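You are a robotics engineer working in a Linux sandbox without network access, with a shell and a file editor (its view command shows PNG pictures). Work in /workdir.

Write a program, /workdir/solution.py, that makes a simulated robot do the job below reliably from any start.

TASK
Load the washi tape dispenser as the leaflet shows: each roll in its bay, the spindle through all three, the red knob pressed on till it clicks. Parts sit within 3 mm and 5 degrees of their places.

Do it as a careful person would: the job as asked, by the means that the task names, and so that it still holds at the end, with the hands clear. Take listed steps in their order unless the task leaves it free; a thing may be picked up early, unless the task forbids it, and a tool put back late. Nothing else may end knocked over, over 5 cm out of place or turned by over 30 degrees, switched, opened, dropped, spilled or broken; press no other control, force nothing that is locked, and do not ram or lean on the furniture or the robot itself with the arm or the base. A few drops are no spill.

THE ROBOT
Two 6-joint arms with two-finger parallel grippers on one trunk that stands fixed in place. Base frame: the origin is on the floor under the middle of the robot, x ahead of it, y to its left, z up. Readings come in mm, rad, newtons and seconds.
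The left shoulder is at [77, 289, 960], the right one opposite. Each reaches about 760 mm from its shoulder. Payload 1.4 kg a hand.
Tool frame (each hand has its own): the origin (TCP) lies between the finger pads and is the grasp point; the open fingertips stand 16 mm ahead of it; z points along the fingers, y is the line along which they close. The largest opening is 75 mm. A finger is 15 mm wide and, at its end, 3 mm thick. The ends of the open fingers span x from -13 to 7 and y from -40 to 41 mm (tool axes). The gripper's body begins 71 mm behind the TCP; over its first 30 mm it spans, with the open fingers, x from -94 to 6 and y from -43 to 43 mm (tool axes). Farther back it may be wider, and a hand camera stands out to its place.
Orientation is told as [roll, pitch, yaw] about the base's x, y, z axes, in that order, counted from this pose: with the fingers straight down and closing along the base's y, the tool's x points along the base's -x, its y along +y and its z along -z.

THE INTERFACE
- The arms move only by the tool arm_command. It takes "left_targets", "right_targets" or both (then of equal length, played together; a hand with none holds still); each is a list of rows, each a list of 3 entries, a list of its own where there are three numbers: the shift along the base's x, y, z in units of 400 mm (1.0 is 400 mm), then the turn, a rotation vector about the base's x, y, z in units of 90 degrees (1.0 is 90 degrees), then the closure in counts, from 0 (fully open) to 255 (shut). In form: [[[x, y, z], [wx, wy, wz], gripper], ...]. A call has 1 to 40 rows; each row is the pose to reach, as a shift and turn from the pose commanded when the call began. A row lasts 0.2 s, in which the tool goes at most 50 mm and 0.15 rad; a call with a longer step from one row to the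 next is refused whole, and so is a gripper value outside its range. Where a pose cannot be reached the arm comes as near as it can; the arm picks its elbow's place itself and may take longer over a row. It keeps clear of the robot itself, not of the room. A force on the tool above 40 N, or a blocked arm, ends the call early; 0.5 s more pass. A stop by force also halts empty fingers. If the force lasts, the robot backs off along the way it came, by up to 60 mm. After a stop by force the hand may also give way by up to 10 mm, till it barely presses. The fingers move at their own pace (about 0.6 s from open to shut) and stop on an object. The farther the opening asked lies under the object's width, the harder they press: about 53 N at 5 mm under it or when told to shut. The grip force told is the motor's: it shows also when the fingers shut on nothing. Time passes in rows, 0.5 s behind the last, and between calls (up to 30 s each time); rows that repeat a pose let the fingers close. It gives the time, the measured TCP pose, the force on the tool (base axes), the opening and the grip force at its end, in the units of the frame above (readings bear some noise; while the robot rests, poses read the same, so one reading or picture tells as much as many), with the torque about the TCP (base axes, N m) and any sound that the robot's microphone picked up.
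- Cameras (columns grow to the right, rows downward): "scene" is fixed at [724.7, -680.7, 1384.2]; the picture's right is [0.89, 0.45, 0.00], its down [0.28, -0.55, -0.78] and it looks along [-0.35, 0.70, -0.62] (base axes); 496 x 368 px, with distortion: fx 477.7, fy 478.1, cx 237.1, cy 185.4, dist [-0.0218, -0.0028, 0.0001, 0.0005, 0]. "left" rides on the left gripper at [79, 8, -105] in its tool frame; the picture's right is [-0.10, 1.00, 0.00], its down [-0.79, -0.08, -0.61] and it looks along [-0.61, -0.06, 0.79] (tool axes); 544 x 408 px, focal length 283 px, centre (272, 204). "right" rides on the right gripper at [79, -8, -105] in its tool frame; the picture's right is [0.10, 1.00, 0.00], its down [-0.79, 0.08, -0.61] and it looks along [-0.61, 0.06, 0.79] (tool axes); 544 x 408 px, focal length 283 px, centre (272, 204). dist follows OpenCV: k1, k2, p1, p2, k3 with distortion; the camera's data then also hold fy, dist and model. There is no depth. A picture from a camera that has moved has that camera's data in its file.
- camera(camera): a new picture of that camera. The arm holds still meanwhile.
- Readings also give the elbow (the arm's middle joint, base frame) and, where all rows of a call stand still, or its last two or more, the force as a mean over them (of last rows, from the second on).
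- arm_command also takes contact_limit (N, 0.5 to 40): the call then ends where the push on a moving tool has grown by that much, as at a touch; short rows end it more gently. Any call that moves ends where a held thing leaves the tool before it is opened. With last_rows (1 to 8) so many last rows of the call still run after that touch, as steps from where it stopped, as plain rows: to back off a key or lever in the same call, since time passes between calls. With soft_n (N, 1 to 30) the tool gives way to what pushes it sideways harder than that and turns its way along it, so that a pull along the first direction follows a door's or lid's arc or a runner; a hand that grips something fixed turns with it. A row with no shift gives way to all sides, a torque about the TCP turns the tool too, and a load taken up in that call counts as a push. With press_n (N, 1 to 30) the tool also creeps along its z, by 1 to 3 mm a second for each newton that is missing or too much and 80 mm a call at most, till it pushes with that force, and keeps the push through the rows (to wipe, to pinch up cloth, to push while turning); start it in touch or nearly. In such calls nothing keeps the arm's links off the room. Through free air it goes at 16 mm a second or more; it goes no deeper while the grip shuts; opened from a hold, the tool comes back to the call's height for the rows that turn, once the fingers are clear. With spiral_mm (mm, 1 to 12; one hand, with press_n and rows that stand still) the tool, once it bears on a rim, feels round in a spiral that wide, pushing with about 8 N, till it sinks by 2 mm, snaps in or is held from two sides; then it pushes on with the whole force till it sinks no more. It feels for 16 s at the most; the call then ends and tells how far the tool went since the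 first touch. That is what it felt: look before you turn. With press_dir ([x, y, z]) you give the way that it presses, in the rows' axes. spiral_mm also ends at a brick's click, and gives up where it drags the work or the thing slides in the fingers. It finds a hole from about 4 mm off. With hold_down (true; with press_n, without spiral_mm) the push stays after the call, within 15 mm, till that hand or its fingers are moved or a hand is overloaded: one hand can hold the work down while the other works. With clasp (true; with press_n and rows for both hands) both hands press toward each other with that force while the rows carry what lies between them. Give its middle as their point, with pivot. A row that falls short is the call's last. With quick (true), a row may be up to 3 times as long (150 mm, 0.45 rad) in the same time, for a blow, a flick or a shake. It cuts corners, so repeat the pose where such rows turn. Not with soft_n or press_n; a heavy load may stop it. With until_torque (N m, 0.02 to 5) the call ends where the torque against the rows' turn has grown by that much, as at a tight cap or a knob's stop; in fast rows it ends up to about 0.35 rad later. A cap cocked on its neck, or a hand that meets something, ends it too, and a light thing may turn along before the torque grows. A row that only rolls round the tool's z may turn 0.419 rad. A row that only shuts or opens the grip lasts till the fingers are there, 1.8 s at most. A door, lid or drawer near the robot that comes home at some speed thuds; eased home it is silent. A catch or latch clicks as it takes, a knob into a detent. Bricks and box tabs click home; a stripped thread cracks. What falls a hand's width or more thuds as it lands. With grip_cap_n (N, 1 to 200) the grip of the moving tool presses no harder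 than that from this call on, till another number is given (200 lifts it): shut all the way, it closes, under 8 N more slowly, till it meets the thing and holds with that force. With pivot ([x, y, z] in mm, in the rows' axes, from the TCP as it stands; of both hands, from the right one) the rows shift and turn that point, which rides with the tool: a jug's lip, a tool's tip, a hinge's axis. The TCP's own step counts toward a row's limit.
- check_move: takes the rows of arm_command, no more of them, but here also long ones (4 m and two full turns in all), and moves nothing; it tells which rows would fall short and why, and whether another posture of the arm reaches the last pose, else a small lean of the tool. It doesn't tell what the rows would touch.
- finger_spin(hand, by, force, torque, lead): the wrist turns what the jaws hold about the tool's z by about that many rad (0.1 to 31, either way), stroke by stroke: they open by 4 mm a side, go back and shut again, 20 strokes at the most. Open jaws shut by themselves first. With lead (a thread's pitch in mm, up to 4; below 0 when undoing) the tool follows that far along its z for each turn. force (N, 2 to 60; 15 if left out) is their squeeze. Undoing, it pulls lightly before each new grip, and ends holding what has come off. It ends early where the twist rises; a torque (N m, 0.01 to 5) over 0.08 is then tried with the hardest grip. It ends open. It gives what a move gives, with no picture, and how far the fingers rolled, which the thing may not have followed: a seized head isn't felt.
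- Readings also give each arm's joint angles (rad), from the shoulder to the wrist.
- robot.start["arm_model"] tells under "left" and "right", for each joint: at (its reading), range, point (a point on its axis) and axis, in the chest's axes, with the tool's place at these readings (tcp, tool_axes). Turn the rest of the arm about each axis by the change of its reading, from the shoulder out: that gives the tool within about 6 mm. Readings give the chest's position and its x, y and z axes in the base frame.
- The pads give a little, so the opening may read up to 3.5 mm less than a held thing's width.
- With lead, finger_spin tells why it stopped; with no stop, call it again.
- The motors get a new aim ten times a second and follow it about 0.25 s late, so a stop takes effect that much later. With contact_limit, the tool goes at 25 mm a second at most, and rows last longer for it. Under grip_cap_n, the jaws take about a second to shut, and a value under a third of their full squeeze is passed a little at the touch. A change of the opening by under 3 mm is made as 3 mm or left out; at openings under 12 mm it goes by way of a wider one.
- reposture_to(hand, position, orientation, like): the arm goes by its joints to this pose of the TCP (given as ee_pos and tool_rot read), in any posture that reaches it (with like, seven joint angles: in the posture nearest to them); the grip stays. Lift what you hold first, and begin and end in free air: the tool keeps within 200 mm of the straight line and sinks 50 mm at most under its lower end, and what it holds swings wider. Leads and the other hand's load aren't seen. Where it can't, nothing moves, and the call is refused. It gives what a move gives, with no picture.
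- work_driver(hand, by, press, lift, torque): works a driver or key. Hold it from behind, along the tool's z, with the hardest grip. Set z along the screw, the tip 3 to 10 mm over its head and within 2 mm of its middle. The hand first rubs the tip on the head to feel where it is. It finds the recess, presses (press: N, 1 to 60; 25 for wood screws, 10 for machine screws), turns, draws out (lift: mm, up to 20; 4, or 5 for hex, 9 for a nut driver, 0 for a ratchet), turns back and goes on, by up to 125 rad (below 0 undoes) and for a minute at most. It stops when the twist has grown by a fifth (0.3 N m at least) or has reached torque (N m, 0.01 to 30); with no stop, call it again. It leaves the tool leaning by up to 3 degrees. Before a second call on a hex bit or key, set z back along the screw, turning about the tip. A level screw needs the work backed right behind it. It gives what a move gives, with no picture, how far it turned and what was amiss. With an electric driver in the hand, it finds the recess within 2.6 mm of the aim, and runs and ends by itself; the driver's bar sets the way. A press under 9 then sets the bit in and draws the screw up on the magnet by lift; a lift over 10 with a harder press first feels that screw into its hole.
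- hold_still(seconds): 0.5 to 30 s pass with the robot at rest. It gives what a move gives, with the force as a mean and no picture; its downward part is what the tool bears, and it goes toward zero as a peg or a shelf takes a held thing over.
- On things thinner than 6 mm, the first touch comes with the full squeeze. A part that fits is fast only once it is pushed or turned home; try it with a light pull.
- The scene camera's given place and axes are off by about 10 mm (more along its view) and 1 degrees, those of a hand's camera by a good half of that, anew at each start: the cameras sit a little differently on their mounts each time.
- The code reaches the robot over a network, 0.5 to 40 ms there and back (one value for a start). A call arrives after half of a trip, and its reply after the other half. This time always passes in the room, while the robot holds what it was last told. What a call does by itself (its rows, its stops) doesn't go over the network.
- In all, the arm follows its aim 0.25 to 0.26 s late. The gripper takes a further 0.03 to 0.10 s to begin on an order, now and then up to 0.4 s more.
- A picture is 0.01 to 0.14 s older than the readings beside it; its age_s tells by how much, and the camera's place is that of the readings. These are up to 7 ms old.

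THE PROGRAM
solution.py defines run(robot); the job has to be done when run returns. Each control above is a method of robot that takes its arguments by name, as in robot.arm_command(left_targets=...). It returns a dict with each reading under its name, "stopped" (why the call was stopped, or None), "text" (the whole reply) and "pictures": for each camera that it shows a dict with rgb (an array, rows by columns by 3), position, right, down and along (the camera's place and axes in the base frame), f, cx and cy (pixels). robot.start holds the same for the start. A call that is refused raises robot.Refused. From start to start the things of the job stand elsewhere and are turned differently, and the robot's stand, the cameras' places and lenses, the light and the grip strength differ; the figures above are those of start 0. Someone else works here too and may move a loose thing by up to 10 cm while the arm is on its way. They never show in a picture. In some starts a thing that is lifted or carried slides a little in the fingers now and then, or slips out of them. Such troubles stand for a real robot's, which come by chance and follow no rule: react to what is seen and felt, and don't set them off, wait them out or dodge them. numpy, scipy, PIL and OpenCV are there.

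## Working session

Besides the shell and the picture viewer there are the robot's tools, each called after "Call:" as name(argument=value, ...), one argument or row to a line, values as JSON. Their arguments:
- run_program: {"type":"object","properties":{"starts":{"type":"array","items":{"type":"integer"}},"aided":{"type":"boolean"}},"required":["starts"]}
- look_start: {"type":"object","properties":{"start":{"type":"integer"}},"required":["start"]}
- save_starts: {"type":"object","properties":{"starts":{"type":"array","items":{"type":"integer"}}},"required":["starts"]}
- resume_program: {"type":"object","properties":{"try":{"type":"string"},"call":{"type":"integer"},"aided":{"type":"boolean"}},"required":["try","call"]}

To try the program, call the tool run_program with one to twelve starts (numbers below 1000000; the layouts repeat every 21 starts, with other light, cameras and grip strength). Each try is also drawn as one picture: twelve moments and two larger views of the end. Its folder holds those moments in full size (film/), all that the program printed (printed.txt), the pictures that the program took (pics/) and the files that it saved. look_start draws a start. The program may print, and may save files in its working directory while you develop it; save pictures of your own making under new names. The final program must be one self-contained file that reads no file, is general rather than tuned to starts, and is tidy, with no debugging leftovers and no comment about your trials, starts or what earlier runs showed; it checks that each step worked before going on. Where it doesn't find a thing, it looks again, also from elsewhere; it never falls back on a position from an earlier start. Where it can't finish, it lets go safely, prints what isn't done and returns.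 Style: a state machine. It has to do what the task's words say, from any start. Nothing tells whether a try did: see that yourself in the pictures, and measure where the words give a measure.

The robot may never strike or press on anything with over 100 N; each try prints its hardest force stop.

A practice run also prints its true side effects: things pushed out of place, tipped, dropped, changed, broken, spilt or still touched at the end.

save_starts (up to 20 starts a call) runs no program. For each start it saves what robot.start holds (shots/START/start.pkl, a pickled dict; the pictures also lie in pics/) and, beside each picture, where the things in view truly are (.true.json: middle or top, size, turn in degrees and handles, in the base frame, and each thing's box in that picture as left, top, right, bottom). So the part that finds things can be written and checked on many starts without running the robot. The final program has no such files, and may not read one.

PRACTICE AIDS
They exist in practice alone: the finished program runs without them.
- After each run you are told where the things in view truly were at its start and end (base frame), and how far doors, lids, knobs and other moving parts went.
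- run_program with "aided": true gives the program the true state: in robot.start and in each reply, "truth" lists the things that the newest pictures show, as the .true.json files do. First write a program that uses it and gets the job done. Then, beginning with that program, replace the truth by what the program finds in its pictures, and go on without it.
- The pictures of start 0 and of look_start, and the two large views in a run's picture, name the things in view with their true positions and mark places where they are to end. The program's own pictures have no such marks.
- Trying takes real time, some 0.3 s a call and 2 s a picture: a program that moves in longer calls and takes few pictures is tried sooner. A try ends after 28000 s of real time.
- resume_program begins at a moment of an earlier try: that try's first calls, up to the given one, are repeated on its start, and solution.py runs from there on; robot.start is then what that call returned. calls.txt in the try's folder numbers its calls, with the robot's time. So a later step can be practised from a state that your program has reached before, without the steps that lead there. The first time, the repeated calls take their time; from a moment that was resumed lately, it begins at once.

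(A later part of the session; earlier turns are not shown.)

```bash
cd /workdir && wc -l src/* && cat build.sh && cat src/a_geom.py src/b_arm.py
```

```text
   126 src/a_geom.py
   226 src/b_arm.py
   172 src/c_solid.py
   197 src/d_view.py
   128 src/e_world.py
   274 src/f_scene.py
   497 src/g_plan.py
   239 src/h_work.py
   319 src/i_job.py
  2178 total
#!/bin/bash
# build.sh [final | extra files]
cd /workdir
if [ "$1" = final ]; then cat src/*.py | grep -v '^ *#D ' > solution.py
else (cat src/*.py | sed 's/#D //'; cat dev/dbg.py "$@" dev/rec.py) > solution.py; fi
python -m py_compile solution.py && wc -l solution.py
from collections import Counter
from contextlib import suppress
from dataclasses import dataclass
from functools import cache

import cv2
import numpy as np
from scipy.sparse.csgraph import dijkstra
from scipy.spatial import ConvexHull
from scipy.spatial.distance import cdist
from scipy.spatial.transform import Rotation

DEG = np.pi / 180
HANDS = ("left", "right")
UP = np.array([0.0, 0.0, 1.0])
FINGERS_DOWN = np.diag([-1.0, 1.0, -1.0])


# ---------------------------------------------------------------- geometry

def unit(v):
    v = np.asarray(v, float)
    return v / np.linalg.norm(v)


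def wrap(angle):
    return (angle + np.pi) % (2 * np.pi) - np.pi


def rot(vector):
    return cv2.Rodrigues(np.asarray(vector, float))[0]


def rotvec(R):
    return Rotation.from_matrix(R).as_rotvec()


def about(axis, angle):
    """Rotations about axis 0, 1 or 2; the angle may be an array."""
    angle = np.asarray(angle, float)
    i, j = (axis + 1) % 3, (axis + 2) % 3
    R = np.zeros(angle.shape + (3, 3))
    R[..., axis, axis] = 1
    R[..., i, i] = R[..., j, j] = np.cos(angle)
    R[..., j, i] = np.sin(angle)
    R[..., i, j] = -R[..., j, i]
    return R


def pose(R=np.eye(3), p=(0, 0, 0)):
    R, p = np.asarray(R, float), np.asarray(p, float)
    M = np.zeros(np.broadcast_shapes(R.shape[:-2], p.shape[:-1]) + (4, 4))
    M[..., :3, :3], M[..., :3, 3], M[..., 3, 3] = R, p, 1
    return M


def shift(x, y, z):
    return pose(p=(x, y, z))


def inv(M):
    Rt = np.swapaxes(M[..., :3, :3], -1, -2)
    return pose(Rt, -(Rt @ M[..., :3, 3:])[..., 0])


def apply(M, points):
    return np.asarray(points, float) @ np.swapaxes(M[..., :3, :3], -1, -2) + M[..., None, :3, 3]


def twist(d):
    return pose(rot(d[3:]), d[:3])


def untwist(M):
    return np.r_[M[:3, 3], rotvec(M[:3, :3])]


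def gap(A, B):
    """Distance and angle between two poses."""
    d = untwist(inv(A) @ B)
    return np.linalg.norm(d[:3]), np.linalg.norm(d[3:])


def heading(M):
    return np.arctan2(M[..., 1, 0], M[..., 0, 0])


def line(A, B, step, turn=0.1):
    """Poses on the straight way from A (left out) to B."""
    w, d = rotvec(B[:3, :3] @ A[:3, :3].T), B[:3, 3] - A[:3, 3]
    n = max(1, int(np.ceil(max(np.linalg.norm(d) / step, np.linalg.norm(w) / turn))))
    return np.array([pose(rot(w * t) @ A[:3, :3], A[:3, 3] + d * t) for t in np.arange(1, n + 1) / n])


def circle(radius, n, first=0.0, last=None):
    t = np.linspace(first, first + 2 * np.pi if last is None else last, n, endpoint=last is not None)
    return radius * np.c_[np.cos(t), np.sin(t)]


def circling(A, B, radius, nod, turns=2):
    """Poses from A to B that circle round the straight way, while their x nods round it too."""
    t = np.arange(1, 12 * turns + 1) / (12 * turns)
    rounds = np.sqrt(np.sin(np.pi * t).clip(min=0))[:, None] * np.tile(circle(1, 12), (turns, 1))
    return [A @ twist(untwist(inv(A) @ B) * k) @ twist([0, *radius * c, 0, *nod * c]) for k, c in zip(t, rounds)]


def above(tool, height):
    """The tool's pose lifted as steeply as it can be without a shift across the fingers."""
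    return pose(p=height * unit(UP - tool[:3, 1] * tool[2, 1])) @ tool


def between(at, marks, rows):
    """Rows of numbers, interpolated."""
    return np.array([np.interp(at, marks, column) for column in np.transpose(rows)]).T


def spun(M, y):
    """The pose turned about its x till its y lies as near as it can to this direction."""
    z = unit(np.cross(M[:3, 0], y))
    return pose(np.c_[M[:3, 0], np.cross(z, M[:3, 0]), z], M[:3, 3])


def hand_turn(azimuth, tilt, roll=0.0):
    """Tool rotation whose camera faces `azimuth`. A positive tilt lowers the camera's side of the
    hand, a negative one the far side; roll leans the hand about the level line along `azimuth`."""
    return about(2, azimuth) @ about(0, roll) @ about(1, -np.asarray(tilt, float)) @ FINGERS_DOWN


# ---------------------------------------------------------------- arms

ROW = 0.2                                   # seconds
FAST, SLOW, GENTLE = 130.0, 45.0, 14.0      # mm/s


def closure_for(width):
    return int(round(255 * (1 - np.clip(width, 0, 75) / 75)))


class Stopped(Exception):
    """A move ended early."""


class Arm:
    """Kinematics of one arm, its estimated errors and what its joints' friction has shown."""

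    JOINTS = [0, 1, 3, 4, 5, 6]
    FRICTION = np.array([3.5, 12.5, 10.5, 10, 6, 5]) * 1e-3     # half the dead band, rad
    STIFFNESS = np.array([80, 80, 80, 10, 10, 10]) * 1e3        # N mm/rad
    WORKSPACE = shift(500, 0, 750)

    def __init__(self, start, hand):
        model = start["arm_model"][hand]
        self.hand, self.side = hand, 1 if hand == "left" else -1
        chest = pose(np.array(start["chest axes"]).T, start["chest position"])
        point = apply(chest, np.array(model["point"])[self.JOINTS])
        tcp = apply(chest, [model["tcp"]])[0]
        self.limits = np.array(model["range"])[self.JOINTS]
        at = np.array(model["at"])[self.JOINTS]
        self.base = np.r_[point[0, :2], point[1, 2]]
        plane = (point - self.base) @ about(2, -self.side * at[0])
        self.shoulder = plane[1, 0]
        self.upper = np.linalg.norm(plane[2] - plane[1])
        fore = (plane[3] - plane[2]) @ about(1, at[1] + at[2])
        self.fore, self.bend = np.hypot(fore[0], fore[2]), np.arctan2(fore[0], fore[2])
        along = about(1, at[1:4].sum() - np.pi)[:, 2]
        self.neck = (plane[3] - plane[4]) @ along
        wrist = point[3] - about(2, -self.side * at[0]) @ along * self.neck
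        self.offset = np.array(model["tool_axes"]) @ chest[:3, :3].T @ (tcp - wrist)

        self.error = np.zeros(18)                           # joint zeros, base, tool
        self.friction, self.bias = self.FRICTION, np.zeros(6)   # half width and middle of the dead band
        self.push, self.push_point = np.zeros(3), np.zeros(3)   # force in the base's axes, at a point of the tool
        self.closure = 0
        self.moves_since_stop = np.inf
        self.read(start)
        self.aim = self.q.copy()
        self.mount = self.given_mount = inv(self.reading) @ picture_pose(start["pictures"][hand])

    def read(self, reply):
        h = self.hand
        R = Rotation.from_euler("xyz", reply[h + "_tool_rot"]).as_matrix() @ FINGERS_DOWN
        self.reading = pose(R, reply[h + "_ee_pos"])
        self.q = self.motor_joints(self.reading)
        self.width = reply[h + "_gripper_width"]
        self.force = np.array(reply[h + "_wrist_force"])

    def links(self, q):
        """Elbow, both ends of the forearm, wrist, the motor that stands out from it, and the tool's pose."""
        q = np.asarray(q)
        yaw, pitch = about(2, -self.side * q[..., 0]), q[..., 1:4].sum(-1) - np.pi

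        def leaning(angle):
            return (yaw @ about(1, angle))[..., 2]
        elbow = self.base + yaw[..., 0] * self.shoulder + leaning(q[..., 1]) * self.upper
        end = elbow + leaning(q[..., 1] + q[..., 2] + self.bend) * self.fore
        heel = end - leaning(q[..., 1] + q[..., 2]) * self.fore * np.cos(self.bend)
        wrist = end - leaning(pitch) * self.neck
        R = yaw @ about(1, pitch)
        motor = wrist + 58 * R[..., 0]
        R = R @ about(0, self.side * (q[..., 4] - np.pi / 2)) @ about(2, self.side * q[..., 5]) @ FINGERS_DOWN
        return elbow, heel, end, wrist, motor, pose(R, wrist + R @ self.offset)

    def motor_pose(self, q):
        return self.links(q)[-1]

    def motor_joints(self, M):
        """Joint angles for tool poses as the motors tell them; beyond reach the elbow is out of range."""
        wrist = M[..., :3, 3] - M[..., :3, :3] @ self.offset - self.base
        yaw = np.arctan2(wrist[..., 1], wrist[..., 0])
        R = about(2, -yaw) @ M[..., :3, :3] @ FINGERS_DOWN
        pitch = np.arctan2(R[..., 0, 2], R[..., 2, 2])
        x = np.hypot(wrist[..., 0], wrist[..., 1]) - self.shoulder + self.neck * np.sin(pitch)
        z = wrist[..., 2] + self.neck * np.cos(pitch)
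        c = (x * x + z * z - self.upper ** 2 - self.fore ** 2) / (2 * self.upper * self.fore)
        knee = np.arccos(np.clip(c, -1, 1))
        q2 = np.arctan2(x, z) - np.arctan2(self.fore * np.sin(knee), self.upper + self.fore * np.cos(knee))
        q3 = knee - self.bend - np.maximum(c - 1, 0)
        q5 = np.pi / 2 - self.side * np.arcsin(np.clip(R[..., 1, 2], -1, 1))
        q6 = self.side * np.arctan2(R[..., 1, 0], R[..., 1, 1])
        return np.stack([-self.side * yaw, q2, q3, wrap(pitch + np.pi - q2 - q3), q5, q6], -1)

    def frames(self, error):
        return self.WORKSPACE @ twist(error[6:12]) @ inv(self.WORKSPACE), twist(error[12:])

    def tool(self, q=None, error=None):
        """Where the hand truly is at these motor angles."""
        error = self.error if error is None else error
        base, tip = self.frames(error)
        return base @ self.motor_pose((self.q if q is None else q) + error[:6]) @ tip

    def limbs(self, q):
        """Frames at the end of the forearm and at the wrist, with x along it and toward the motor."""
        heel, end, wrist, motor = apply(self.frames(self.error)[0], self.links(q + self.error[:6])[1:5])
        y = about(2, -self.side * q[0])[:, 1]
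        return [spun(pose(np.c_[unit(b - a), y, y], a), y) for a, b in ((end, heel), (wrist, motor))]

    def joints(self, M):
        base, tip = self.frames(self.error)
        return self.motor_joints(inv(base) @ M @ inv(tip)) - self.error[:6]

    def room(self, q):
        """How far the joints keep from their limits and from the outstretched arm, in rad."""
        low = np.maximum(self.limits[:, 0], [-9, -9, 0.55, -9, 0.3, -9])
        high = np.minimum(self.limits[:, 1], [9, 9, 9, 9, np.pi - 0.3, 9])
        return np.minimum(q - low, high - q).min(-1)

    def strain(self, q, push, point):
        """How far the commands have to lead the joints for this point of the tool to push with this force."""
        places = apply(self.motor_pose(q[..., None, :] + 1e-5 * np.eye(7, 6)), [point])[..., 0, :]
        work = (places * push[..., None, :]).sum(-1)
        return (work[..., :6] - work[..., 6:]) / 1e-5 / self.STIFFNESS

    def timed(self, path):
        """The path from the present posture on, and the length up to each of its points in mm."""
        path = np.vstack([self.q, path])
        steps = np.maximum(np.linalg.norm(np.diff(self.motor_pose(path)[:, :3, 3], axis=0), axis=1),
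                           170 * np.abs(np.diff(path, axis=0)).max(1))
        return path, np.r_[0, np.cumsum(steps + 1e-6)]

    def aims(self, path, push):
        """Commands that make the joints follow the path. Each leads its joint by the dead band, and the
        last lies in the middle of the band, where the joint stops creeping. Also tells how each last moved."""
        at, way, out = self.q, np.zeros(6), []
        for q, force in zip(path, np.linspace(self.push, push, len(path) + 1)[1:]):
            moves = np.abs(q - at) > 5e-4
            way, at = np.where(moves, np.sign(q - at), way), np.where(moves, q, at)
            rest = at + self.bias + (self.strain(at, force, self.push_point) if force.any() else 0)
            out.append(rest + way * self.friction)
        self.push = push
        return out + [out[-1]] * 2 + [rest], way

    def learn(self, goal, way, far):
        """Note how far from their goal the joints came to rest. After a stop, that tells where the command is."""
        wanted = self.motor_pose(goal)
        if self.moves_since_stop < 4 and far:
            self.moves_since_stop += 1
            off = np.r_[(self.reading - wanted)[:3, 3], untwist(inv(wanted) @ self.reading)[3:]] / self.moves_since_stop
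            self.aim = self.motor_joints(shift(*off[:3]) @ self.motor_pose(self.aim) @ pose(rot(off[3:])))
        elif gap(self.reading, wanted)[0] < 7:
            miss = (goal - self.q).clip(-0.02, 0.02) * np.abs(way)
            self.bias = self.bias + miss * 0.3
            self.friction = np.clip(self.friction + way * miss * (0.1 if far else 0.2), 0.5 * self.FRICTION, 1.6 * self.FRICTION)


class Body:
    """Moves the arms by their joints."""

    def __init__(self, robot):
        self.robot = robot
        self.arms = self.left, self.right = [Arm(robot.start, h) for h in HANDS]
        self.heard = ""

    def send(self, aims):
        """Play joint commands, given for one arm or both."""
        count = max(map(len, aims.values()))
        aims = {arm: np.array([arm.aim, *aims.get(arm, [arm.aim] * count)]) for arm in self.arms}
        steps = np.max([[max(d / 45, w / 0.135) for d, w in map(gap, M[:-1], M[1:])]
                        for M in (arm.motor_pose(a) for arm, a in aims.items())], 0)
        times = np.concatenate([i + np.arange(1, n + 1) / n for i, n in enumerate(steps.astype(int) + 1)])
        for first in range(0, len(times), 40):
            rows, ends = {}, {}
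            for arm, a in aims.items():
                q = between(times[first:first + 40], np.arange(len(a)), a)
                M, now = arm.motor_pose(q), arm.motor_pose(arm.aim)
                shifts, turns = (M[:, :3, 3] - now[:3, 3]) / 400, rotvec(M[:, :3, :3] @ now[:3, :3].T) / (np.pi / 2)
                rows[arm.hand + "_targets"] = [[s, w, arm.closure] for s, w in zip(shifts.tolist(), turns.tolist())]
                ends[arm] = q[-1]
            reply = self.take_in(self.robot.arm_command(**rows))
            stop = reply["stopped"] or next((row for row in reply["text"].splitlines() if "out of reach" in row), None)
            if stop:
                self.take_in(self.robot.hold_still(seconds=1))
                for arm in self.arms:
                    arm.aim, arm.push, arm.moves_since_stop = arm.q, np.zeros(3), 0
                raise Stopped(stop)
            for arm in self.arms:
                arm.aim = ends[arm]

    def take_in(self, reply):
        self.heard += "".join(row for row in reply["text"].splitlines() if row.startswith("heard"))
        for arm in self.arms:
            arm.read(reply)
        return reply

    def follow(self, paths, speed, pushes=None, rows=1, free=True):
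        """Take one arm or both along paths of joint angles, at this mean speed in mm/s. The force
        that a hand pushes with changes evenly to its new value. Only free moves are learnt from."""
        timed = {arm: arm.timed(path) for arm, path in paths.items()}
        for arm, (_, length) in timed.items():
            arm.bias = arm.bias * np.exp(-free * length[-1] / 50)       # it holds only near where it was learnt
        rows = max(rows, int(max(length[-1] for _, length in timed.values()) / speed / ROW) + 1)
        t = np.arange(1, rows + 1) / rows
        share = t - 0.1 * np.sin(2 * np.pi * t)
        plans = {arm: arm.aims(between(share * length[-1], length, path), (pushes or {}).get(arm, arm.push))
                 for arm, (path, length) in timed.items()}
        self.send({arm: aims for arm, (aims, _) in plans.items()})
        for arm, (path, length) in timed.items():
            #D LOG.append(('follow',arm.hand,path[0],path[-1],arm.q,plans[arm][1],arm.bias.copy(),arm.friction.copy(),length[-1],speed,free,arm.push))
            if free:
                arm.learn(path[-1], plans[arm][1], length[-1] > 15)

    def bear(self, pushes):
        """Change the forces that the hands push with, where they are."""
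        self.follow({arm: [arm.q] for arm in pushes}, GENTLE, pushes, rows=5, free=False)

    def surge(self, gain):
        """Have both hands push so many times harder for a moment."""
        pulse = (gain - 1) * np.array([0.5, 1, 1, 0.5, 0])
        self.send({arm: arm.aim + np.outer(pulse, arm.strain(arm.q, arm.push, arm.push_point)) for arm in self.arms})

    def set_fingers(self, arm, width):
        arm.closure = closure_for(width)
        self.send({arm: [arm.aim] * 2})
```

```bash
cd /workdir && cat src/i_job.py
```

```text
# ---------------------------------------------------------------- the job

# Poses to look from, for the left hand: azimuth, tilt and place of the tool.
OVERVIEW = [(-8, 0, (300, 130, 1010)), (-8, 24, (350, 140, 1030)), (-8, 46, (340, 150, 1050))]
ELSEWHERE = [(-60, 5, (400, 220, 930)), (20, -15, (330, 110, 930)), (-25, 10, (450, 100, 940))]
PATIENCE = 14                               # troubles before the job is given up


class Job(Worker):
    """The state machine: each state is a method that returns the next one, or None at the end."""

    def __init__(self, robot):
        super().__init__(robot)
        self.parts = [t for t in self.world.things.values() if t is not self.stand]     # in the leaflet's order
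        self.spindle, self.knob = self.parts[-2:]
        self.move = self.source = None      # the move under way, and the pose that its thing was taken from
        self.backing = None                 # the right hand's grip on the head, while the knob is pressed on
        self.shifts, self.searches = Counter(), Counter()
        self.choices = self.troubles = 0
        self.setbacks = 0                   # troubles of the move under way

    def run(self):
        state = self.survey
        while state:
            #D note_state(self,state)
            try:
                state = state()
            except (Changed, Stopped, self.robot.Refused) as trouble:
                #D say('TROUBLE',trouble)
                print(f"{state.__name__}: {trouble}")
                self.troubles, self.setbacks = self.troubles + 1, self.setbacks + 1
                state = None if state == self.release else self.recover if self.troubles < PATIENCE + 2 else self.release
        for part in self.parts:
            if not self.done(part):
                print(f"Not done: the {part.name}{' roll' * (part.name in ROLLS)} isn't in its place.")

    def done(self, part):
        return self.world.loaded(part) and (part is not self.knob or self.clicked())

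    def scout(self, lookouts):
        """Pictures from these poses, by the hands that are free."""
        world, views = self.world, []
        for azimuth, tilt, (x, y, z) in lookouts:
            for arm in (a for a in self.arms if not world.held(a)):
                goal = arm.joints(pose(hand_turn(arm.side * azimuth * DEG, tilt * DEG), (x, arm.side * y, z)))
                if world.ease_at(arm, goal[None], 75, {}, None, [self.other(arm).q])[0] > GOOD:
                    with suppress(Changed):
                        self.go(arm, goal, 75)
                        views.append(self.picture(arm))
        return views

    def locate(self, views):
        """Check where the things are, and search for those that aren't there."""
        world = self.world
        for thing in world.things.values():
            if thing in world.known() and (isinstance(thing.parent, Arm) or self.is_there(thing, views)):
                continue
            if thing.parent is self.stand and self.stand.origin is None:
                continue
            thing.origin = None
            places = world.places_in_stand(thing)
            if not (places and world.find_in_stand(thing, places, views)):
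                world.find(thing, views)
        world.note_rest()

    def is_there(self, thing, views):
        world, before = self.world, self.world.save()
        if world.judge(thing, views, unseen=1) > (0.33 if thing.parent is None else 0.2):
            return True
        world.restore(before)
        return False

    # states

    def survey(self):
        """Look over the table, and learn how the cameras sit and what colour they give it."""
        world, views = self.world, []
        for azimuth, tilt, (x, y, z) in OVERVIEW:
            self.follow({a: [a.joints(pose(hand_turn(a.side * azimuth * DEG, tilt * DEG), (x, a.side * y, z)))]
                         for a in self.arms}, FAST)
            views += [self.picture(arm) for arm in self.arms]
        for arm in self.arms:
            locate_camera(arm, [v for v in views if v.arm is arm])
        world.set_white(views)
        if not world.find(self.stand, views) and not world.find(self.stand, views + self.scout(ELSEWHERE[:2])):
            print("The stand isn't to be seen.")
            return None
        world.find_leaflet(views)
        world.map_table(views)
        for part in self.parts:
            world.find(part, views)
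        world.map_table(views)
        world.note_rest()
        return self.choose

    def search(self):
        """Look again, and from elsewhere if something is still missing."""
        world = self.world
        missing = [t for t in self.parts if t not in world.known() and not t.handled]
        views = [self.picture(arm) for arm in self.arms] + self.scout(OVERVIEW[:2])
        self.locate(views)
        if len(world.known()) < len(world.things):
            for arm in filter(world.held, self.arms):
                self.go(arm, world.aside(arm))
                views += [self.picture(arm)] + self.scout(OVERVIEW[:2])
            self.locate(views + self.scout(ELSEWHERE))
        world.claim(t for t in missing if t in world.known())
        self.searches.update(t for t in world.things.values() if t not in world.known())
        return self.choose

    def choose(self):
        world = self.world
        #D report(self)
        part = next((p for p in self.parts if not self.done(p)), None)
        for thing in (t for t in world.things.values() if t not in world.known()):
            if self.searches[thing] < (2 if thing in (part, self.stand) else 1):
                return self.search
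        self.choices += 1
        if self.stand.origin is None or part and part.origin is None or self.choices > 3 * PATIENCE:
            return self.give_up
        if any(map(world.held, self.arms)):
            return self.go_on
        if part is None:
            return self.inspect
        self.move, self.setbacks = world.next_move(part, self.shifts), 0
        return self.fetch if self.move else self.give_up

    def fetch(self):
        move, world = self.move, self.world
        arm, thing = move.arm, move.thing
        threaded = thing.parent is self.stand and thing.name not in ROLLS
        self.park(self.other(arm))
        self.reach_for(move)
        self.source = world.pose(thing) if thing.parent is None else None
        world.note_rest()
        self.clasp(move)
        if not threaded:
            self.lift(arm)
            self.confirm([arm], thing)
        return self.delivery()

    def delivery(self):
        if not self.move.loads:
            return self.set_down
        return {self.spindle: self.thread_spindle, self.knob: self.offer_knob}.get(self.move.thing, self.seat_roll)

    def go_on(self):
        """After a setback, deliver what the hand holds if that can still be done, and else lay it down."""
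        move, world = self.move, self.world
        if not move.loads:
            self.move = world.laying(move, move.end)
        elif self.setbacks > 2 or not world.can_load(move) or world.unsettled():
            self.move = world.laying(move, self.source)
        return self.delivery()

    def set_down(self):
        self.lay_down(self.move)
        self.shifts[self.move.thing] += 1
        return self.choose

    def seat_roll(self):
        move, world = self.move, self.world
        arm, roll = move.arm, move.thing
        high, over, near = (shift(x, 0, z) @ move.end for x, z in zip(ENTRY[roll.name], DESCENT))
        middle = ROLLS[roll.name][1], AXIS[0], 55
        self.arrive(move, high, move.end, middle, (0.2 * move.end[0, 0], -0.5, 1), (8, 0.3, 0.3))
        self.bring(move, over, (1.2, 3, 3, 2 * DEG), self.arms)
        self.bring(move, near, (2, 2, 3, 2 * DEG), self.arms)
        for back, drop in ((0.8, 7), (1.8, 9), (0, 11)):        # a leaning hand jams only on the ridge ahead of it
            low, last = (shift(0, 0, z) @ move.end @ shift(-back, 0, 0) for z in (17, 1))
            self.bring(move, low, (1, 1.5, 2.5, 1.2 * DEG), self.arms)
            self.glide(arm, self.loading_pose(move, last), GENTLE, free=False)
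            self.confirm(self.arms, self.stand, roll)
            #D say('before release',world.in_stand(roll)[:3,3]-move.end[:3,3])
            if world.misfit(roll)[0] < drop:
                break
        else:
            raise Changed(f"the {roll.name} roll doesn't go down into its bay")
        self.leave_in_stand(arm)
        self.confirm(self.arms, self.stand, roll)
        #D say('seated',roll.name,roll.origin[:3,3]-move.end[:3,3],roll.origin[:3,0]*57)
        return self.choose

    def thread_spindle(self):
        move, world, arm, spindle = self.move, self.world, self.right, self.spindle
        length = SHAFT_LENGTH + PIN_LENGTH

        def short(by):
            return move.end @ shift(-by, 0, 0)
        if world.shortfall(spindle) > length:
            self.arrive(move, shift(0, 0, 45) @ short(TRAVEL), short(TRAVEL), (70, *AXIS), (-0.2, -1, 0.6), (3, 1, 3))
            self.bring(move, short(TRAVEL), (2, 2, 2, 1.5 * DEG), self.arms)
            self.bring(move, short(length + 3), (1.5, 1, 1, 1 * DEG), self.arms)
        for by, tight in ((102, False), (85, True), (55, False), (20, False), (0, True)):
            for push in (1.0, 2.0, 2.8) if tight else (0, 1.0, 2.0):
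                if world.shortfall(spindle) > by + 2.5:
                    path = self.working_in(move, short(by), 0, (push > 0) * (0.4 + 0.3 * push) * DEG)
                    self.follow({arm: path}, GENTLE, {arm: -push * world.pose(self.stand)[:3, 0]}, 8, free=False)
                    self.confirm(self.arms, self.stand, spindle)
                    #D say('insert',by,push,world.in_stand(spindle)[:3,3]-short(by)[:3,3],world.in_stand(spindle)[:3,0]*57,world.pose(self.stand)[:2,3],heading(world.pose(self.stand))*57.3)
            if world.shortfall(spindle) > by + THREADED["spindle"] - 1:
                raise Changed("the spindle doesn't go in")
        self.leave_in_stand(arm)
        self.confirm(self.arms, self.stand, spindle)
        #D say('seated spindle',spindle.origin[:3,3]-move.end[:3,3],spindle.origin[:3,0]*57)
        return self.choose

    def offer_knob(self):
        """Line the knob up with the pin, and take hold of the spindle's head to back it."""
        move, world = self.move, self.world

        def before_pin(by):
            return move.end @ shift(-PIN_LENGTH - by, 0, 0)
        apart = world.shortfall(self.knob) > THREADED["knob"]
        if apart:
            self.arrive(move, shift(0, 0, 45) @ before_pin(15), before_pin(0), (-65, *AXIS), (0, -1, 1), (5, 0.5, 0.5))
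            self.bring(move, before_pin(9), (2, 1.5, 1.5, 1.2 * DEG), self.arms)
        self.backing = world.regrip(self.spindle, [self.left.joints(self.loading_pose(move, move.end))])
        self.reach_for(self.backing, watchful=False)
        self.clasp(self.backing)
        self.confirm([self.right], self.stand, self.spindle)
        if apart:
            self.bring(move, before_pin(3), (2, 0.6, 0.6, 1.2 * DEG), [self.left])
        return self.press_knob

    def press_knob(self):
        """Work the knob onto the pin lightly, then press it and the head together till it clicks."""
        world, left, right = self.world, self.left, self.right
        for force, radius in ((2.5, 0.7), (3.5, 1.8), (5, 3)):
            paths = {left: self.working_in(self.move, self.move.end, radius, 0),
                     right: self.working_in(self.backing, self.backing.end, 0, 0.3 * radius * DEG)}
            self.squeeze(paths, force, 20)
            left_to_go = gap(world.pose(self.knob), world.pose(self.spindle))[0] + FLEX * force - SPAN
            #D say('engage',force,'left to go %.1f'%left_to_go,world.in_stand(self.knob)[:3,3],world.in_stand(self.spindle)[:3,3])
            if left_to_go < 6.5:
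                break
        else:
            raise Changed("the knob doesn't go onto the pin")
        goals = {arm: path[-1:] for arm, path in paths.items()}
        for peak in (20, 24, 28, 32):
            if not self.clicked():
                with suppress(Stopped):     # the robot eases off by itself where a push seems to be blocked
                    self.squeeze(goals, 10)
                    #D say('press',peak,world.in_stand(self.knob)[:3,3],world.in_stand(self.spindle)[:3,3],left.force,right.force)
                    self.surge(peak / 10)
        self.squeeze(goals, 0.5, 10)
        if not self.clicked():
            raise Changed("the knob doesn't click")
        self.leave_in_stand(left)
        self.follow({right: goals[right]}, GENTLE, {right: -1.2 * world.pose(self.stand)[:3, 0]}, 4, free=False)
        self.leave_in_stand(right)
        return self.choose

    def inspect(self):
        """See that every part sits in its place, and take the hands away."""
        world = self.world
        for arm in self.arms:
            self.park(arm)
        views = []
        for arm in self.arms:
            target = world.pose(self.stand) @ shift(-25 * arm.side, *AXIS)
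            self.go(arm, world.viewpoint(arm, target @ shift(0, 0, 30), (-0.3 * arm.side, -0.4, 1), (3, 1, 1)), 75)
            views.append(self.picture(arm))
            self.park(arm)
        for thing in world.things.values():
            world.judge(thing, views)
            #D if thing is not self.stand: say('final',thing.name,world.in_stand(thing)[:3,3]-seats(thing.name)[0][:3,3],'%.1f'%(world.misfit(thing)[1]*57))
        return None if all(map(self.done, self.parts)) else self.choose

    def recover(self):
        """Get the hands out of harm's way with what they still hold."""
        world = self.world
        for arm in (a for a in self.arms if world.held(a) and not self.holds(a)):
            world.held(arm).origin = None
        pushing = {arm: np.zeros(3) for arm in self.arms if arm.push.any() and world.held(arm) is not self.stand}
        if pushing:
            self.bear(pushing)
        for arm in self.arms:
            thing = world.held(arm)
            short = world.shortfall(thing) if thing in (self.spindle, self.knob) and self.stand in world.known() else np.inf
            if thing is None and arm.closure == 255 and arm.width > 3:
                self.let_go(arm, arm.width)
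            elif thing and short < THREADED.get(thing.name, 0):
                self.leave_in_stand(arm)
            elif short < (TRAVEL if thing is self.spindle else PIN_LENGTH + 10):
                back = (TRAVEL if thing is self.spindle else PIN_LENGTH + 10) - short
                self.glide(arm, pose(p=-back * world.pose(thing)[:3, 0]) @ arm.tool(), 2 * GENTLE, free=False)
            height = world.table + 115 - arm.tool()[2, 3]
            if height > 10 or world.held(arm) is self.stand:
                (self.lift if world.held(arm) else self.withdraw)(arm, max(height, 0))
        return self.search if self.troubles < PATIENCE else self.give_up

    def give_up(self):
        """Lay down what a hand holds, and take the hands away."""
        world = self.world
        if any(map(world.held, self.arms)):
            move = world.laying(self.move, self.source if self.move.loads else self.move.end)
            self.lay_down(move)
        for arm in self.arms:
            self.park(arm)

    def release(self):
        """Where nothing else works, lower what a hand holds till it meets something, and let go."""
        world = self.world
        for arm in filter(world.held, self.arms):
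            load = world.held(arm)
            path = arm.joints(pose(p=np.outer(np.arange(0, -300, -3), UP)) @ arm.tool())
            touch = np.argmax(world.ease_at(arm, path, arm.width, {load: None}, load) < 0)
            with suppress(Stopped):
                self.follow({arm: path[:touch + 1]}, SLOW, free=False)
            self.let_go(arm, arm.width)
            load.origin = None
            self.withdraw(arm, 80)


def run(robot):
    Job(robot).run()
```

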